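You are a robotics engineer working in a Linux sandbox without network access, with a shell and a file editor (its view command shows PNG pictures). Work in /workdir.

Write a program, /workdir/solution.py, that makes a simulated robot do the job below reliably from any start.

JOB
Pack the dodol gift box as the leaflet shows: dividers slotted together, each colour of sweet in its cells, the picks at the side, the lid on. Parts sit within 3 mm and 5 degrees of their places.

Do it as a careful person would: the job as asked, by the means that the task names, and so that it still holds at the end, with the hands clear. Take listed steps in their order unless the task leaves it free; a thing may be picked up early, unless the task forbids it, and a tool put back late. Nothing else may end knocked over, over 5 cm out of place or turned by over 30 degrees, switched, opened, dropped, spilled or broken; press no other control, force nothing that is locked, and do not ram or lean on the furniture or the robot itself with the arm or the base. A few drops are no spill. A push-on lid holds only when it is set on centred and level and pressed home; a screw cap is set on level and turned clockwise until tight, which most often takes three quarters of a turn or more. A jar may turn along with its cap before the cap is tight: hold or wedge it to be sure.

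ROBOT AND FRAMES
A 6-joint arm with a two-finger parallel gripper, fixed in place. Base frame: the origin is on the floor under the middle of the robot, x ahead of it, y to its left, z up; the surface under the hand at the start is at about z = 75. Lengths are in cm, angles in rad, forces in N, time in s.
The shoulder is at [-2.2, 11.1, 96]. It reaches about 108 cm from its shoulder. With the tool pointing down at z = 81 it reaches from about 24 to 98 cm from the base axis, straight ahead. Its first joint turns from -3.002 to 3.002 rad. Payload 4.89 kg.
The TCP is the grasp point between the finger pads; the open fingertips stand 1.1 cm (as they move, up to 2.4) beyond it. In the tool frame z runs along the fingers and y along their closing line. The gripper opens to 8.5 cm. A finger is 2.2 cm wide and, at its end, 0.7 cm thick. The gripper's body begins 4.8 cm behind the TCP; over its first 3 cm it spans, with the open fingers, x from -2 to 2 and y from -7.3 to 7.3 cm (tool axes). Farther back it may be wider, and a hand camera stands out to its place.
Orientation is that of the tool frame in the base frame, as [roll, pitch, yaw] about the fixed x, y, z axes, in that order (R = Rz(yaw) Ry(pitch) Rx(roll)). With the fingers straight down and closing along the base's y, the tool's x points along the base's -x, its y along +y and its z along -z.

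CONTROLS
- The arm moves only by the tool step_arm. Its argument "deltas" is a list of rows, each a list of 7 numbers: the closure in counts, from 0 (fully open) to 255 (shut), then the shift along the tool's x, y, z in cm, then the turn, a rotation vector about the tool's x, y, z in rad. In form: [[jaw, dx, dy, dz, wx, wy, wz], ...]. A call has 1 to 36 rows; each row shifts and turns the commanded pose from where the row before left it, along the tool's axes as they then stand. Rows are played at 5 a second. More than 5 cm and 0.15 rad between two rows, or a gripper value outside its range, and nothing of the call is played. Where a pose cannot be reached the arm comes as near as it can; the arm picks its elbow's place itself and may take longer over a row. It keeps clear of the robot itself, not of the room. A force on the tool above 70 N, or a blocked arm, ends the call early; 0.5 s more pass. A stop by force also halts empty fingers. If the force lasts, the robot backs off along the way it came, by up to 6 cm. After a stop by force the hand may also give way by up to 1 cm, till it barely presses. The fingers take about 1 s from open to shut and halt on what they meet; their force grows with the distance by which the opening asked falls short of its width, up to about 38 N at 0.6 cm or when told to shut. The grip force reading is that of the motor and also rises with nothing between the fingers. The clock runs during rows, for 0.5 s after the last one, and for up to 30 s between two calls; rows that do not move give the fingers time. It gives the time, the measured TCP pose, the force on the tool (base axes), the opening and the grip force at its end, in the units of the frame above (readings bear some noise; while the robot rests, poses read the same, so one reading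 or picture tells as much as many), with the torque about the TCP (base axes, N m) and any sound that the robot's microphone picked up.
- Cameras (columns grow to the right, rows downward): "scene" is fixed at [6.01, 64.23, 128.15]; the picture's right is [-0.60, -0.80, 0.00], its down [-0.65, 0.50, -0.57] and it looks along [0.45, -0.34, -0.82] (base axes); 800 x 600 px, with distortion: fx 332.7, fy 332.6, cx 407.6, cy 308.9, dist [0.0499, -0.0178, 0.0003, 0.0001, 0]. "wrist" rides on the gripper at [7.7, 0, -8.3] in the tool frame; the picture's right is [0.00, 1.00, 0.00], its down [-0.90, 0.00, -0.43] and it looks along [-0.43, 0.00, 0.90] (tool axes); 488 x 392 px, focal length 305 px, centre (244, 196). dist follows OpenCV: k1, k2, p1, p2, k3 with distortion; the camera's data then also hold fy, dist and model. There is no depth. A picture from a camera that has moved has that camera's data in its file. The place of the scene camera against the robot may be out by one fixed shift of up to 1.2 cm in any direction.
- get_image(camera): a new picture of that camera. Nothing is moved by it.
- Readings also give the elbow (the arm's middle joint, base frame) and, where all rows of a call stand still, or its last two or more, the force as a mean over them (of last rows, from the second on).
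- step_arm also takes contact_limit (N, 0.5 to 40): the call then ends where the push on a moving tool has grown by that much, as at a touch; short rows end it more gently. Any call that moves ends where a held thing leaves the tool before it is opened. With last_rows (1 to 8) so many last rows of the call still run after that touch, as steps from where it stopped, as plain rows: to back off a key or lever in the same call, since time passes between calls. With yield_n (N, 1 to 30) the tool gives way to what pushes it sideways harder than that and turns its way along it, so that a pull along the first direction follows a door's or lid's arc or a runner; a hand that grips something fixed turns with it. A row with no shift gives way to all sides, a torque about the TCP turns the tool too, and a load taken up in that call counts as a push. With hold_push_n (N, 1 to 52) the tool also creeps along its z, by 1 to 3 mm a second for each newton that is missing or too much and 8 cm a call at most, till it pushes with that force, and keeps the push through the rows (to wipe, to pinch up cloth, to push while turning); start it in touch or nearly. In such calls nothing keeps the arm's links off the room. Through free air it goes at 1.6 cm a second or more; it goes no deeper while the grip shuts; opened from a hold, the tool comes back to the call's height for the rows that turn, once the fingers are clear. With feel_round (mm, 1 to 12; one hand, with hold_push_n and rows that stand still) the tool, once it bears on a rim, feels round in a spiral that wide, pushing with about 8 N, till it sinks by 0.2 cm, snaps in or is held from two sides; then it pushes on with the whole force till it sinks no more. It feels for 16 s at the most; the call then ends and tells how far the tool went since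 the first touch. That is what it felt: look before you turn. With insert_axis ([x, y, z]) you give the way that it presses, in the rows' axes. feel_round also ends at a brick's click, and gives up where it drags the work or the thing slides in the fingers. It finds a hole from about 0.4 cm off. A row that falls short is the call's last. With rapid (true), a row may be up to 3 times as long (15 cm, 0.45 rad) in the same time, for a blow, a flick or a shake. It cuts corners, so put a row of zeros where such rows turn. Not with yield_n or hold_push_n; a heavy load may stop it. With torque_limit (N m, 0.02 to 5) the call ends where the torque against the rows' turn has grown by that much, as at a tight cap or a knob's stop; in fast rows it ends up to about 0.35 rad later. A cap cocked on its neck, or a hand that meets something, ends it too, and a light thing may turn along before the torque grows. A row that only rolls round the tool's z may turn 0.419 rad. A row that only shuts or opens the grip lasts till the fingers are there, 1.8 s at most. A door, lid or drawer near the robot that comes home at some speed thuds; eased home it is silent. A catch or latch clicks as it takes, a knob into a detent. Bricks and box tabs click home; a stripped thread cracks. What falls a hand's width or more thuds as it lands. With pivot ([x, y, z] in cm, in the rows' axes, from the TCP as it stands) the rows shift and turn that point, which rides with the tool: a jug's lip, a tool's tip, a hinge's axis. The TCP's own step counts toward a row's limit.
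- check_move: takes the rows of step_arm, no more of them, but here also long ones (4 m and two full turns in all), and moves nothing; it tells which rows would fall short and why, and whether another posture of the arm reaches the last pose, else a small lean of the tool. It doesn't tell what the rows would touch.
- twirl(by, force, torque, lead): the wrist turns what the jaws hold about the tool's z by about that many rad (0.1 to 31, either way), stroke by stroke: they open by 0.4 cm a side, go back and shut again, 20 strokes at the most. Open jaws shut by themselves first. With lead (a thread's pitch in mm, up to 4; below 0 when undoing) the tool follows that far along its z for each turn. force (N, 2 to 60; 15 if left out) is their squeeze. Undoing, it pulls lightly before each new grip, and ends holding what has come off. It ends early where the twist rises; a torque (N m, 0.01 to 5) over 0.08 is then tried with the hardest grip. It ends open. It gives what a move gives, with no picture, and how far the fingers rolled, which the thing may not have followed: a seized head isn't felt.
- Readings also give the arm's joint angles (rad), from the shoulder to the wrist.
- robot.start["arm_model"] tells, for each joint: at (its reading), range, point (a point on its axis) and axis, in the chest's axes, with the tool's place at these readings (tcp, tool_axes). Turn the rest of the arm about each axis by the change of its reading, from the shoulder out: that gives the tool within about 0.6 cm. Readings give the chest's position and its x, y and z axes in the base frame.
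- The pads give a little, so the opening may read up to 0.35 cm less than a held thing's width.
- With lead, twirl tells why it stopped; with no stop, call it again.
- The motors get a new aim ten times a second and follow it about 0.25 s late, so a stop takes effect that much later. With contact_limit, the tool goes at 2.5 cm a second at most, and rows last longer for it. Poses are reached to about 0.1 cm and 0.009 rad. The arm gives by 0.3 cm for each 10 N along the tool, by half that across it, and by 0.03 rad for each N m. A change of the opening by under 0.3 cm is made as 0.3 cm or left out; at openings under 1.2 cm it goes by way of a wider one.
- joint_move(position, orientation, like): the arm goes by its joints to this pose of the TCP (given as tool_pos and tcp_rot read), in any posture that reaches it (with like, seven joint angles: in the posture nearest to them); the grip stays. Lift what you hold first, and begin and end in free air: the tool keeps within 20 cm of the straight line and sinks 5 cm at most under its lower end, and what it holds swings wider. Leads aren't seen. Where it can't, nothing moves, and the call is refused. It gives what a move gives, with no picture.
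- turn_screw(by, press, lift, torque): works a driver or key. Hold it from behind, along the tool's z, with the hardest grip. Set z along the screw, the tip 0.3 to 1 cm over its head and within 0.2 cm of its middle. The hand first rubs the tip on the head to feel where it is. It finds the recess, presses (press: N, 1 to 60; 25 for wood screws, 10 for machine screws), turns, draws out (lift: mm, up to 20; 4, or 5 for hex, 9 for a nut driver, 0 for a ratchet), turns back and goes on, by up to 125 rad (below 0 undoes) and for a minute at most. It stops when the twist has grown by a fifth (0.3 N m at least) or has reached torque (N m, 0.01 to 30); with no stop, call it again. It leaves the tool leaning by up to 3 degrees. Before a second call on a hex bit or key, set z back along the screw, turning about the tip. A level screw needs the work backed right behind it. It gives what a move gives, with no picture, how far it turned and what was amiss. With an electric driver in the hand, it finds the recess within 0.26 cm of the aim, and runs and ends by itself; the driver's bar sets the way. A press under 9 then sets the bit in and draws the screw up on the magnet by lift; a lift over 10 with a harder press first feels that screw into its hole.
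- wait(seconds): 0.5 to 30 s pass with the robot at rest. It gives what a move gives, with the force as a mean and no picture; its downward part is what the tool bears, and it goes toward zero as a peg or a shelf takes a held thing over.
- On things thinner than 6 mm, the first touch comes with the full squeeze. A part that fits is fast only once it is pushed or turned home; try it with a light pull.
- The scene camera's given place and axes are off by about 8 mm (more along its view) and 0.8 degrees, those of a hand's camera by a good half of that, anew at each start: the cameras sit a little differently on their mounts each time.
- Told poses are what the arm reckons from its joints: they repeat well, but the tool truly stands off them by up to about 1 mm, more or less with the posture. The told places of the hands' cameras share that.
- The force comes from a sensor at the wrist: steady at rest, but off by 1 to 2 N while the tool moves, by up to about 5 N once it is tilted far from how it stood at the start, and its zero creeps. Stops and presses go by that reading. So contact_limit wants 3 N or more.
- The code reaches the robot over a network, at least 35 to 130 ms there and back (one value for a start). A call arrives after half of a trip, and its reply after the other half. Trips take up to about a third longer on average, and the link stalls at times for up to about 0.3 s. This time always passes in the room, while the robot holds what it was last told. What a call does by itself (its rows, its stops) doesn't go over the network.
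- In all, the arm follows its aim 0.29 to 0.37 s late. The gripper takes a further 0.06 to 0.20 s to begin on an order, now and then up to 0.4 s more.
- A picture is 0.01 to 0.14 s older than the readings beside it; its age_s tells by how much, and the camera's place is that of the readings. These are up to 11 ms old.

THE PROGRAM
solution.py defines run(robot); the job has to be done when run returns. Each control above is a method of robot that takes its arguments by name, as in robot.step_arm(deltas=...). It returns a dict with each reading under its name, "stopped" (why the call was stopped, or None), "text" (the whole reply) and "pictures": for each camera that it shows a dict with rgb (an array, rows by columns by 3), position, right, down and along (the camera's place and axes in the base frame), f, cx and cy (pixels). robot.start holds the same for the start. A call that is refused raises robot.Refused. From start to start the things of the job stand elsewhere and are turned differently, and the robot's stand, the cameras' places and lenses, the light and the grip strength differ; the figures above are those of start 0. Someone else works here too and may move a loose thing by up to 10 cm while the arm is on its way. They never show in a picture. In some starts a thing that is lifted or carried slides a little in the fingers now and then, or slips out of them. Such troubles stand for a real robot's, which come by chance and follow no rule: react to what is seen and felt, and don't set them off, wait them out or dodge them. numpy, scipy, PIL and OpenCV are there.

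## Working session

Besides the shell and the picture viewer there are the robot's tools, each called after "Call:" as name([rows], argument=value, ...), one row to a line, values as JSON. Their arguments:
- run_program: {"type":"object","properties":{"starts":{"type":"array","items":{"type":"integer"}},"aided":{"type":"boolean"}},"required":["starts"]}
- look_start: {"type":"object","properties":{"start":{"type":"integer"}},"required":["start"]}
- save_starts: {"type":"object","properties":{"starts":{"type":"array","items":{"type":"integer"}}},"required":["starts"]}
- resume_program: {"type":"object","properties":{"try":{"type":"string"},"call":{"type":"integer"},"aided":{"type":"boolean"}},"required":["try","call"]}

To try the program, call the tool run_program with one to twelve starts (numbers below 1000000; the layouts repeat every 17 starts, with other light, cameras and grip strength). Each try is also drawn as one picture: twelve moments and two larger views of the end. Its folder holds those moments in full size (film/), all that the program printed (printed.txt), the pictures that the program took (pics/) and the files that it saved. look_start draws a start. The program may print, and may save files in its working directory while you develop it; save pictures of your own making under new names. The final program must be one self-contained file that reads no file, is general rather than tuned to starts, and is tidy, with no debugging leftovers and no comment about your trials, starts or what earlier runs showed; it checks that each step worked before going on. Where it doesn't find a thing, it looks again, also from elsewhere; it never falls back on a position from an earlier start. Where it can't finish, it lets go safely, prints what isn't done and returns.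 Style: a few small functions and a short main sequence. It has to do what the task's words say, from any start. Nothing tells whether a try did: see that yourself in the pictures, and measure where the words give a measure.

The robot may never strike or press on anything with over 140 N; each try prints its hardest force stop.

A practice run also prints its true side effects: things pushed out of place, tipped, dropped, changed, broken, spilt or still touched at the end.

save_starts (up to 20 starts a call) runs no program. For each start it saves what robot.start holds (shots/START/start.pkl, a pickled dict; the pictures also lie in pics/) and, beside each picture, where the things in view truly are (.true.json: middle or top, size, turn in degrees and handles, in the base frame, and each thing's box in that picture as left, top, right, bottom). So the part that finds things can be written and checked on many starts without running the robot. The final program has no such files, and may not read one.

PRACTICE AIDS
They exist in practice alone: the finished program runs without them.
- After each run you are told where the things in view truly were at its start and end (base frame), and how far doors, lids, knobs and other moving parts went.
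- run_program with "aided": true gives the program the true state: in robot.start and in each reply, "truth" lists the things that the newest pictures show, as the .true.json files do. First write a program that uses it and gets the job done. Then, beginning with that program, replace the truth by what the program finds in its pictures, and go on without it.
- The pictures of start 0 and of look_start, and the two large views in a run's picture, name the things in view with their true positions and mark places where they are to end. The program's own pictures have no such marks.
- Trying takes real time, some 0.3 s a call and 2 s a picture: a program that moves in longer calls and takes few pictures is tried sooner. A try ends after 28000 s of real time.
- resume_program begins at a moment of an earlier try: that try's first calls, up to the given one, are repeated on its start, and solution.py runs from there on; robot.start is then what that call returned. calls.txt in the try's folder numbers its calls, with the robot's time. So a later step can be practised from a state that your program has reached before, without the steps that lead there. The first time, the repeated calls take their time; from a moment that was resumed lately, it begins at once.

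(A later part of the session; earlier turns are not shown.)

```bash
cd /workdir && cat dev/lg.py && cat mk.sh && wc -l src/*
```

```text
from lib import *
import json
KINDS={'box':BOX,'lid':LID,'packet':PACKET,'up':SLOTS_UP,'down':SLOTS_DOWN,'top':TOP_EDGE,**SWEETS}
class Run:
    def __init__(s,d):
        s.d=glob.glob(f'/workdir/runs/{d}')[0]; L=pickle.load(open(s.d+'/log.pkl','rb')); s.V={v['n']:v for v in L['views']}; s.ev=L['ev']
        fs=sorted(glob.glob(s.d+'/pics/*_wrist.png'),key=lambda f:int(os.path.basename(f).split('_')[0]))[1:]; s.F={n:f[:-4] for n,f in zip(s.V,fs)}
        if len(fs)!=len(s.V): print('pics',len(fs),len(s.V))
        s.cam=Camera(inv(L["views"][0]["told"])@L["views"][0]["hand"]); s.cam.mount,s.cam.gain=L['views'][-1]['mount'],L['views'][-1]['gain']
    def view(s,n):
        f=s.F[n]; p=json.load(open(f+'.json')); p['rgb']=cv2.imread(f+'.png')[...,::-1]
        v=View(p,s.V[n]['gap'],s.cam); v.truth=s.V[n]['truth']; v.n=n; return v
    def fits(s,n,by=None): return [e for e in s.ev if e['n']==n and (by is None or e['by']==by)]
    def show(s,n,sc=1,crop=None,gain=1.0,by=None):
        v=s.view(n); im=draw(v,None,None,sc,gain=gain); at=None
        for e in s.fits(n,by):
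            at=e['at']
            for u in outline(KINDS[e['name']].model,at,v)[1]: cv2.circle(im,tuple(np.round((u+.5)*sc-.5).astype(int).tolist()),1 if sc>1.5 else 0,(255,255,0),-1)
        if crop: im=im[int(crop[1]*sc):int(crop[3]*sc),int(crop[0]*sc):int(crop[2]*sc)].copy()
        cv2.putText(im,str(n),(3,14),0,0.5,(0,255,255),1); return im
#!/bin/sh
# ./mk.sh final | ./mk.sh [extra dev files...]
cd /workdir; if [ "$1" = final ]; then cat src/*.py > solution.py; else cat src/*.py dev/wrap.py "$@" > solution.py; fi; python3 -c "import solution" && wc -l solution.py
   78 src/a_geo.py
  283 src/b_vision.py
  114 src/c_things.py
   98 src/d_arm.py
   79 src/e_plan.py
  189 src/f_bench.py
  162 src/g_take.py
  139 src/h_put.py
   73 src/i_job.py
 1215 total
```

```bash
cd /workdir && cat src/a_geo.py src/b_vision.py src/c_things.py
```

```text
"""Pack the dodol gift box: dividers, sweets by colour, bamboo picks, lid.

Everything is found with the wrist camera. A thing is first spotted by a flat template
and then measured by fitting the outline of a 3D model to the edges in the pictures.
Poses are 4 x 4 matrices in the base frame, in cm. A thing's origin is the middle of its foot.
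The hand's frame is the tool's frame turned over: z up, the camera on the side of -x.
"""
from copy import copy
from dataclasses import dataclass, replace
from itertools import product

import cv2
import numpy as np
from numpy.linalg import inv, norm
from scipy.spatial import ConvexHull, KDTree
from scipy.spatial.transform import Rotation

TABLE = 75.0
UP = np.array([0.0, 0.0, 1.0])


# ---------------------------------------------------------------- poses

def pose(x=0.0, y=0.0, z=0.0, rx=0.0, ry=0.0, rz=0.0):
    """A shift and a rotation vector as a matrix."""
    m = np.eye(4)
    m[:3, :3], m[:3, 3] = Rotation.from_rotvec([rx, ry, rz]).as_matrix(), (x, y, z)
    return m


def twist(m):
    """The six numbers of a pose."""
    return np.r_[m[:3, 3], Rotation.from_matrix(m[:3, :3]).as_rotvec()]


def moved(m, points):
    return points @ m[:3, :3].T + m[:3, 3]


def about(height, **turn):
    """A turn about a point at some height."""
    return pose(z=height) @ pose(**turn) @ pose(z=-height)


def raised(m, height):
    return pose(z=height) @ m


def wrap(angle, period=2 * np.pi):
    return (angle + period / 2) % period - period / 2


def yaw_of(m):
    return np.arctan2(m[1, 0], m[0, 0])


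def tilt_of(m):
    return np.arccos(np.clip(m[2, 2], -1, 1))


def apart(a, b):
    return norm(a[:2, 3] - b[:2, 3])


def bearing(m):
    """The direction in which a place lies from the robot."""
    return np.arctan2(m[1, 3], m[0, 3])


def swing(m):
    """How far a pose is turned from facing away from the robot."""
    return wrap(yaw_of(m) - bearing(m))


def facing_out(m):
    """A level pose on the table, at the place of another, that faces away from the robot."""
    return pose(m[0, 3], m[1, 3], TABLE, rz=bearing(m))


# ---------------------------------------------------------------- pictures

HUES = {'red': 0.0, 'brown': 1.0, 'gold': 1.3, 'green': 2.15, 'purple': -0.9}


def shade(rgb, colour):
    """How strongly each pixel shows a hue, whatever the light; for 'white', how bright it is."""
    log = np.log(rgb + 8)
    if colour not in HUES:
        return log.mean(-1)
    chroma = (log[..., 0] - log[..., 1] + 1j * (log[..., 1] - log[..., 2])) * np.exp(-1j * HUES[colour])
    lit = np.clip(rgb[..., 1] / 50 - 0.5, 0, 1) if colour == 'gold' else 1     # deep shadows look golden too
    return np.maximum(chroma.real - abs(chroma.imag), 0) * lit


class Solid:
    """A convex piece of a model, with points along its edges."""

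    def __init__(self, corners, colour=None, step=0.4):
        hull = ConvexHull(corners)
        self.colour, self.corners, self.planes, rows = colour, hull.points, hull.equations, []
        for i, j in ((i, j) for i, near in enumerate(hull.neighbors) for j in near if i < j):
            one, other = self.planes[i, :3], self.planes[j, :3]
            if one @ other < 0.999:
                a, b = hull.points[np.intersect1d(hull.simplices[i], hull.simplices[j])]
                n = max(round(norm(b - a) / step), min(4, int(norm(b - a) / 0.07) * (step < 0.25)), 1)
                rows += [(a + (b - a) * (k + 0.5) / n, (b - a) / norm(b - a), one, other) for k in range(n)]
        self.points, self.tangents, self.one, self.other = np.array(rows).transpose(1, 0, 2)

    def outline(self, eye):
        """Which edge points lie on the outline as seen from the eye, leaving out edges seen end on."""
        sight = eye - self.points
        aslant = abs((sight * self.tangents).sum(1)) < 0.97 * norm(sight, axis=1)
        return aslant & ((sight * self.one).sum(1) * (sight * self.other).sum(1) < 0)

    def depth(self, eye, rays):
        """Where each ray enters the solid, in lengths of the ray; infinite where it misses."""
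        slope = rays @ self.planes[:, :3].T + 1e-12
        t = -(self.planes @ [*eye, 1]) / slope
        enter, leave = np.where(slope < 0, t, 0), np.where(slope > 0, t, np.inf).min(1)
        open_top = (self.planes[enter.argmax(1), 2] > 0.99) & (self.colour == 'cup')
        return np.where((enter.max(1) < leave) & ~open_top, enter.max(1), np.inf)


class Ring(Solid):
    """A ring of a paper cup: its thin bright rim, or the crease round its foot."""

    def __init__(self, radius, height, colour):
        self.colour = colour
        self.one = self.other = ring(1, 0, 48)
        self.points = self.corners = ring(radius, height, 48)
        self.tangents = np.cross(UP, self.one)

    def outline(self, eye):
        return np.full(len(self.points), self.colour == 'rim' or eye[2] < 0)

    def depth(self, eye, rays):
        return np.full(len(rays), np.inf)


def block(x, y, z, colour=None, step=0.4):
    return Solid(list(product(x, y, z)), colour, step)


def ring(radius, height, count):
    a = np.arange(count) * 2 * np.pi / count
    return np.c_[radius * np.cos(a), radius * np.sin(a), np.full(count, height)]


def fingertip(gap):
    """How far the fingertips stand beyond the TCP."""
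    return np.interp(gap, [1.6, 2.6, 3.85, 4.85, 6.25, 8.5], [2.42, 2.39, 2.27, 2.15, 1.85, 1.1])


def finger_parts(gap):
    """The corners of each finger's pad, back and link, in the hand's frame."""
    y, z = gap / 2, -fingertip(gap)
    parts = ((1.2, ((y - 0.05, z - 0.05), (y + 0.75, z - 0.05), (y + 0.75, 5), (y - 0.05, 5))),
             (0.85, ((y, z + 0.5), (y + 1.5, z + 0.5), (y + 1.7, z + 4), (y, z + 4))),
             (0.85, ((y, z + 3.9), (y + 3.1, z + 4.1), (6.6 + y / 4, 6), (1, 6))))
    return [np.array([(sx * x, sy * a, b) for sx in (1, -1) for a, b in side]) for sy in (1, -1) for x, side in parts]


def told_pose(picture):
    u, _, vt = np.linalg.svd(np.c_[picture['right'], picture['down'], picture['along']])
    m = pose(*picture['position'])
    m[:3, :3] = u @ vt
    return m


class Camera:
    """The wrist camera: where the hand is from it as told, its colour balance and how it truly sits on its mount."""

    def __init__(self, to_hand):
        self.to_hand, self.gain, self.mount = to_hand, np.ones(3), np.eye(4)


class View:
    """One picture with the poses of the camera and of the hand."""

    def __init__(self, picture, gap, camera):
        self.raw, self.camera = picture['rgb'].astype(np.float32), camera
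        self.f, self.centre = picture['f'], np.array([picture['cx'], picture['cy']])
        self.told = told_pose(picture)
        self.hand = self.told @ camera.to_hand
        self.mask = np.pad(np.ones(np.array(self.raw.shape[:2]) - 4, np.uint8), 2)
        self.hide(moved(self.hand, corners) for corners in finger_parts(gap))

    def hide(self, bodies):
        self.mask = self.mask.copy()
        for corners in bodies:
            cv2.fillConvexPoly(self.mask, cv2.convexHull(np.int32(self.pixels(corners))), 0)

    def without(self, things):
        """This view without the pixels of some things, given as kinds and poses."""
        view = copy(self)
        view.hide(moved(at, solid.corners) for kind, at in things for solid in kind.model)
        return view

    def eye(self, mount=None):
        return self.told @ (self.camera.mount if mount is None else mount)

    def pixels(self, points, mount=None):
        p = moved(inv(self.eye(mount)), points)
        return self.centre + self.f * p[..., :2] / np.maximum(p[..., 2:], 0.1)

    def rays(self, uv):
        return np.c_[(uv - self.centre) / self.f, np.ones(len(uv))] @ self.eye()[:3, :3].T

    def clear(self, uv):
        """Which pixels lie in the picture and are not hidden."""
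        grid = np.float32(uv).reshape(-1, uv.shape[-2], 2)
        return cv2.remap(self.mask, grid, None, cv2.INTER_NEAREST).reshape(uv.shape[:-1]) > 0

    def colours(self, uv):
        return self.camera.gain * cv2.remap(self.raw, uv.astype(np.float32), None, cv2.INTER_LINEAR,
                                            borderMode=cv2.BORDER_REPLICATE)


def white_balance(views):
    """Gains that make the brightest things (mats, paper, the box's floor) grey."""
    rgb = np.vstack([view.raw.reshape(-1, 3)[::7] for view in views])
    white = np.median(rgb[rgb.min(1) > np.percentile(rgb.min(1), 90)], 0)
    return 190 / white


# ---------------------------------------------------------------- measuring by outlines

def outline(model, at, view):
    """The visible outline of a model: its points, their pixels, outward normals and colours."""
    eye, found = moved(inv(at), view.eye()[:3, 3]), []
    for solid in model:
        on = solid.outline(eye)
        if not on.any():
            continue
        points = solid.points[on]
        uv, ahead, outward = (view.pixels(moved(at, points + 0.01 * d))
                              for d in (0, solid.tangents[on], (solid.one + solid.other)[on]))
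        normal = (ahead - uv)[:, ::-1] * (1, -1)
        normal *= (np.sign(((outward - uv) * normal).sum(1)) / (norm(normal, axis=1) + 1e-9))[:, None]
        keep = view.clear(uv + 2 * normal) & view.clear(uv - 2 * normal)
        rays = view.rays(np.vstack([uv + 0.2 * normal, uv + 2.5 * normal])) @ at[:3, :3]
        far = norm(points - eye, axis=1) / norm(rays, axis=1).reshape(2, -1)
        for other in model:
            if other is not solid:
                depth = other.depth(eye, rays).reshape(2, -1)
                keep &= (np.isinf(depth) if other.colour == solid.colour else depth > far - 0.3).all(0)
        found.append((points[keep], uv[keep], normal[keep], np.full(keep.sum(), solid.colour, object)))
    return [np.concatenate(column) for column in zip(*found)]


def clearness(rgb, colour):
    """How much each place of some colour profiles looks like the edge of a part (1 is plain to see)."""
    if colour in ('cup', 'crease'):
        return norm(np.log((rgb[:, 1:-7] + 8) / (rgb[:, 7:-1] + 8)), axis=2) / (0.6 if colour == 'cup' else 0.3)
    f = shade(rgb, colour)
    if colour == 'rim':
        return (f[:, 4:-4] - np.maximum(f[:, :-8], f[:, 8:])) / 0.15
    return (f[:, 1:-7] - f[:, 7:-1]) / (0.3 if colour in HUES else 0.15)


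def find_edges(view, uv, normal, colour, reach):
    """How far along each normal the picture shows the edge (px), and how clearly (0 to 1)."""
    s = np.arange(-reach - 2, reach + 2.1, 0.5)
    line, side = uv[:, None] + s[:, None] * normal[:, None], normal[:, None, ::-1] * (1, -1)
    rgb = np.mean([view.colours(line + k * side) for k in (-1.2, 0, 1.2)], 0)
    clear = np.zeros((len(uv), len(s) - 8))
    for name in set(colour):
        clear[colour == name] = clearness(rgb[colour == name], name)
    best, rows = (clear * (1 - 0.4 * (s[4:-4] / reach) ** 2)).argmax(1), np.arange(len(uv))
    near = rgb[rows[:, None], best[:, None] + np.arange(9)]
    slope = np.maximum(np.einsum('nkc,nc->nk', np.diff(near, axis=1), near[:, 8] - near[:, 0]), 0) ** 2
    fine = slope @ np.arange(-1.75, 2, 0.5) / (slope.sum(1) + 1e-6)
    return s[best + 4] + fine * (colour != 'rim'), np.clip(clear[rows, best], 0, 1)


def share(confirmed, normals):
    """How much of an outline is confirmed; short edges count nearly as much as long ones."""
    sector = np.int32(np.round(np.arctan2(*normals.T) * 4 / np.pi)) % 8
    weight = 1 / (np.bincount(sector)[sector] + 5)
    return confirmed @ weight / max(weight.sum(), 1.5)


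def fit(model, at, views, freedom, reaches=(8, 4, 2, 2), mount_freedom=(0,) * 6):
    """Move a model until its outline lies on the edges in the views.

    freedom: how far the pose may be off along and about the thing's axes (0 holds it).
    Returns the pose and the share of the outline that the pictures confirm.
    """
    spread, camera = np.r_[freedom, mount_freedom], views[0].camera
    free, x, first, mount = np.flatnonzero(spread), np.zeros(12), at, camera.mount
    for reach in reaches:
        seen = []
        for view in views:
            points, uv, normal, colour = outline(model, at, view)
            if len(uv):
                offset, weight = find_edges(view, uv, normal, colour, reach)
                seen.append((view, points, uv + offset[:, None] * normal, normal, weight))
        if not seen:
            return at, 0.0

        def misfit(x):
            thing, sitting = first @ pose(*x[:6]), mount @ pose(*x[6:])
            return np.concatenate([((view.pixels(moved(thing, points), sitting) - uv) * normal).sum(1)
                                   for view, points, uv, normal, _ in seen])

        weight, error = np.concatenate([s[4] for s in seen]), misfit(x)
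        slopes = np.array([misfit(x + 1e-4 * np.eye(12)[k]) - error for k in free]).T / 1e-4
        step = np.zeros(len(free))
        for scale in np.geomspace(reach, 0.2 * reach, 6):
            trust = weight ** 2 / (1 + ((error + slopes @ step) / scale) ** 2) ** 2
            step = -np.linalg.solve(slopes.T * trust @ slopes + np.diag(spread[free] ** -2.0),
                                    slopes.T * trust @ error + x[free] / spread[free] ** 2)
        x[free] += step
        at, camera.mount = first @ pose(*x[:6]), mount @ pose(*x[6:])
    return at, share(weight * np.exp(-(error + slopes @ step) ** 2 / 2), np.vstack([s[3] for s in seen]))


def refit(model, at, views, freedom):
    """Fit a thing that has most likely stayed where it was, but may have moved."""
    return max((fit(model, at, views, freedom, reaches) for reaches in ((6, 3, 2, 2), (32, 24, 12, 6, 3, 2))),
               key=lambda f: f[1])


# ---------------------------------------------------------------- spotting by templates

NEAR = 10       # the radius of a close search


def top_view(views, points, colours):
    """How some colours show at level points, as the views agree on it, and which points are seen."""
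    pixels = [view.pixels(points) for view in views]
    seen = np.array([view.clear(uv) for view, uv in zip(views, pixels)])
    rgb = np.array([view.colours(uv) for view, uv in zip(views, pixels)])
    known = seen.sum(0) > len(views) // 2
    maps = [(shade(rgb, colour) * seen).sum(0) / np.maximum(seen.sum(0), 1) for colour in colours]
    return [np.float32(np.where(known, m, np.median(m[known]) if known.any() else 0)) for m in maps], known


def spot(views, kind, middle, count, anyhow=False):
    """The likeliest rough poses of a kind of thing round a place, best first: far round as it usually lies, or near by anyhow."""
    radius, lifts, marks, least = (NEAR, np.arange(-1.5, 4, 0.75), kind.marks[:1], 0.3) if anyhow else (36, [0], kind.marks, 0.6)
    span, k = (np.arange(-round(4 * r), round(4 * r) + 1) / 4 for r in (radius + kind.reach, kind.reach))
    x, y = np.meshgrid(middle[0] + span, middle[1] + span)
    best, best_yaw, best_z = np.zeros((3, *x.shape))
    for z in kind.level + np.array(lifts):
        maps, known = top_view(views, np.dstack([x, y, np.full_like(x, z + kind.plane)]), [m[0] for m in marks])
        for yaw in np.arange(0, np.pi, 0.8 / kind.reach if kind.reach > 4 else np.pi):
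            along, across = np.cos(yaw) * k + np.sin(yaw) * k[:, None], np.cos(yaw) * k[:, None] - np.sin(yaw) * k
            score = 100.0 * (known & (np.hypot(x - middle[0], y - middle[1]) < radius))
            for picture, (_, (a, b), *bands, contrast) in zip(maps, marks):
                d = np.maximum(abs(along) - a, abs(across) - b)
                on, off = ((d > low) & (d < high) for low, high in bands)
                score = np.minimum(score, cv2.filter2D(picture, -1, (on / on.sum() - off / off.sum()) / contrast))
            best_yaw[score > best], best_z[score > best], best = yaw, z, np.maximum(best, score)
    found = []
    while len(found) < count and best.max() > least:
        i = np.unravel_index(best.argmax(), best.shape)
        found.append(pose(x[i], y[i], best_z[i], rz=best_yaw[i]))
        along, across, _ = moved(inv(found[-1]), np.dstack([x, y, 0 * x])).transpose(2, 0, 1)
        best[(abs(along) < kind.reach) & (abs(across) < 2.5)] = 0
    return found

# ---------------------------------------------------------------- the things

@dataclass(eq=False)
class Kind:
    """A kind of thing: its shape, and how it is spotted and measured."""
    name: str
    model: list
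    half: tuple         # its half length and half width
    reach: float        # the radius of its template
    level: float        # the usual height of its foot
    plane: float        # the height of its marks over its foot
    marks: list         # (colour, half sizes, band of distances that shows it, band that doesn't, contrast)
    freedom: tuple      # how far a rough pose may be off
    guesses: list       # how it may stand to a rough pose
    tumbles: list = ()  # how it may lie after a fall
    sure: float = 0.55  # the share of its outline that has to be confirmed
    body: list = None   # its whole shape, where the model is only a part

    @property
    def distant(self):
        """The height of the hand from which such a thing is looked at."""
        return 10.5 + 0.8 * self.reach

    def distance(self, at, point):
        """How far a point lies beside such a thing."""
        return norm(np.maximum(abs(moved(inv(at), point)[:2]) - self.half, 0))

    def points(self, at):
        """Points along the edges of such a thing."""
        return moved(at, np.vstack([solid.points for solid in self.body or self.model]))


def frame(x, y, width, z):
    """Four red bars round a rectangle of half sizes x and y."""
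    return [bar for s in (1, -1) for bar in (block((s * x, s * (x - width)), (-y, y), z, 'red'),
                                             block((-x, x), (s * y, s * (y - width)), z, 'red'))]


def leaning(height, *rings):
    """Turns that lean a thing all round; a ring gives the angle and the number of directions."""
    return [about(height, rx=rx, ry=ry) for angle, count in rings for rx, ry, _ in ring(angle, 0, count)]


def sweet_kind(colour):
    pyramid = np.vstack([ring(1.42, 0.86, 3), ring(-0.81, 0.86, 3), ring(0.86, 1.9, 3), ring(0, 2.86, 1)])
    cup = np.vstack([ring(1.65, 0, 24), ring(1.885, 1.63, 24)])
    model = [Solid(pyramid, colour, 0.2), Ring(1.9, 1.63, 'rim'), Ring(1.62, 0, 'crease'), Solid(cup, 'cup', 0.3)]
    guesses = [m @ pose(rz=k * np.pi / 6) for m in leaning(1.5, (0, 1), (0.4, 6)) for k in range(4)]
    tumbles = [m @ pose(rz=k * np.pi / 3) for m in leaning(1.2, (0.9, 7), (1.45, 9)) for k in range(2)]
    return Kind(colour + ' sweet', model, (1.9, 1.9), 3, TABLE + 0.6, 1.5, [(colour, (0, 0), (-1, 0.9), (1.9, 2.6), 0.35)],
                (0.4, 0.4, 0.4, 0.15, 0.15, 0.3), guesses, tumbles + leaning(1.2, (2, 8), (2.5, 8), (np.pi, 1)), 0.47)


def divider_kind(slots, bar):
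    teeth = [block(x, (-0.15, 0.15), slots, 'gold', 0.2) for x in ((-8.35, -3.06), (-2.64, 2.64), (3.06, 8.35))]
    tumbles = [about(1.2, ry=pitch) @ about(1.1, rx=k * np.pi / 4) for pitch in (-0.2, 0, 0.2) for k in range(8)]
    return Kind('divider', [block((-8.35, 8.35), (-0.15, 0.15), bar, 'gold', 0.2), *teeth], (8.35, 0.15), 9.5, TABLE + 0.8, 1.6,
                [('gold', (8.2, 0.15), (-1, 0), (1.4, 2.0), 0.3)], (0.8, 0.5, 0.4, 0.1, 0.03, 0.05),
                [pose(x) for x in (-1.5, 0, 1.5)], tumbles, 0.58)


BOX = Kind('box', [*frame(9.95, 8.7, 0.25, (0, 4)), block((7.2, 7.45), (-8.45, 8.45), (0.4, 2.4), 'red'),
                   block((-9.7, 9.7), (-8.45, 8.45), (0, 0.4), 'floor')], (9.95, 8.7), 13, TABLE, 4,
           [('red', (9.95, 8.7), (-0.4, 0.05), (-7, -4.5), 0.4)], (1, 1, 0, 0, 0, 0.1), [np.eye(4), pose(rz=np.pi)])
LID = Kind('lid', [*frame(10.34, 9.09, 1.45, (1.79, 1.95)), *frame(10.34, 9.09, 0.25, (0, 1.95)),
                   block((-10.34, 10.34), (-0.6, 0.6), (1.95, 2.03), 'gold')], (10.34, 9.09), 13, TABLE + 0.8, 2,
           [('red', (10.35, 9.1), (-1.3, -0.2), (-4, -2.5), 0.5), ('gold', (9.5, 0.3), (-1, 0), (2, 3), 0.4)],
           (0.6, 0.6, 0.5, 0.05, 0.05, 0.05), [np.eye(4)], [pose(rz=np.pi / 2), *leaning(2, (0.15, 6))])
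PACKET = Kind('packet of picks', [block((-6.5, 6.5), (-0.8, 0.8), (1.59, 1.6), 'white', 0.2)], (6.5, 0.8), 8, TABLE + 0.4, 1.6,
              [('white', (6.5, 0.8), (-0.35, -0.05), (0.2, 0.7), 0.15), ('white', (3.8, 0.3), (0.2, 0.45), (-1, 0), 0.1)],
              (0.5, 0.5, 0.5, 0.03, 0.06, 0.05), [pose(x, y) for x in (-2, 0, 2) for y in (-1.1, 0, 1.1)],
              [about(1.6, rx=rx, ry=ry) for rx in (-0.5, 0, 0.5) for ry in (-0.25, 0, 0.25)], 0.65,
              [block((-6.5, 6.5), (-0.8, 0.8), (0, 1.6))])
SLOTS_UP, SLOTS_DOWN = divider_kind((1, 2), (0, 1)), divider_kind((0, 1), (1, 2))
TOP_EDGE = replace(SLOTS_UP, model=[block((-8.35, 8.35), (-0.15, 0.15), (1.99, 2), 'gold', 0.2)],     # the rest is in shadow
                   freedom=(0.3, 0.3, 0.4, 0, 0.03, 0.03), guesses=[np.eye(4)])
SWEETS = {colour: sweet_kind(colour) for colour in ('brown', 'green', 'purple')}


def measure(kind, rough, views, reach=8):
    """The best fit from a rough pose, and the share of the outline that confirms it."""
    tries = [fit(kind.model, rough @ guess, views, kind.freedom, (reach, reach / 2, 3)) for guess in kind.guesses]
    return fit(kind.model, max(tries, key=lambda t: t[1])[0], views, kind.freedom, (3, 2, 2))


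def measure_anyhow(kind, rough, views):
    """The same for a thing that may lie in any way; in doubt it is taken to stand."""
    tries = [fit(kind.model, rough @ guess, views, kind.freedom, (14, 8, 4)) for guess in (*kind.guesses, *kind.tumbles)]
    starts = [at for at, _ in sorted(tries, key=lambda t: -t[1])[:4]]
    if kind.name == 'divider':
        starts.append(starts[0] @ about(1, rx=np.pi))
    tries = [fit(kind.model, at, views, kind.freedom, (6, 3, 2, 2)) for at in starts]
    return max(tries, key=lambda t: t[1] + 0.06 * (abs(t[0][2, 2]) > 0.9))


def flattened(at):
    """A divider that seems to lie nearly flat lies quite flat."""
    roll = wrap(np.arctan2(at[2, 1], at[2, 2]) - np.pi / 2, np.pi)
    return at @ about(1, rx=-roll) if abs(roll) < 0.2 else at


def by_label(at, views):
    """The packet's pose with its printed face as the top, whichever face lies up."""
    def print_on(face):
        line = moved(face, np.linspace((-3.5, 0, 1.6), (3.5, 0, 1.6), 70))
        view = max(views, key=lambda v: moved(inv(face), v.eye()[:3, 3])[2])
        if moved(inv(face), view.eye()[:3, 3])[2] < 5:
            return 0.06 + 0.01 * face[2, 2]     # a face that can't be seen
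        bright = shade(view.colours(view.pixels(line)[None]), 'white')[0]
        return np.median(abs(bright[3:] - bright[:-3]))

    return max((at @ about(0.8, rx=k * np.pi / 2) for k in range(4)), key=print_on)
```

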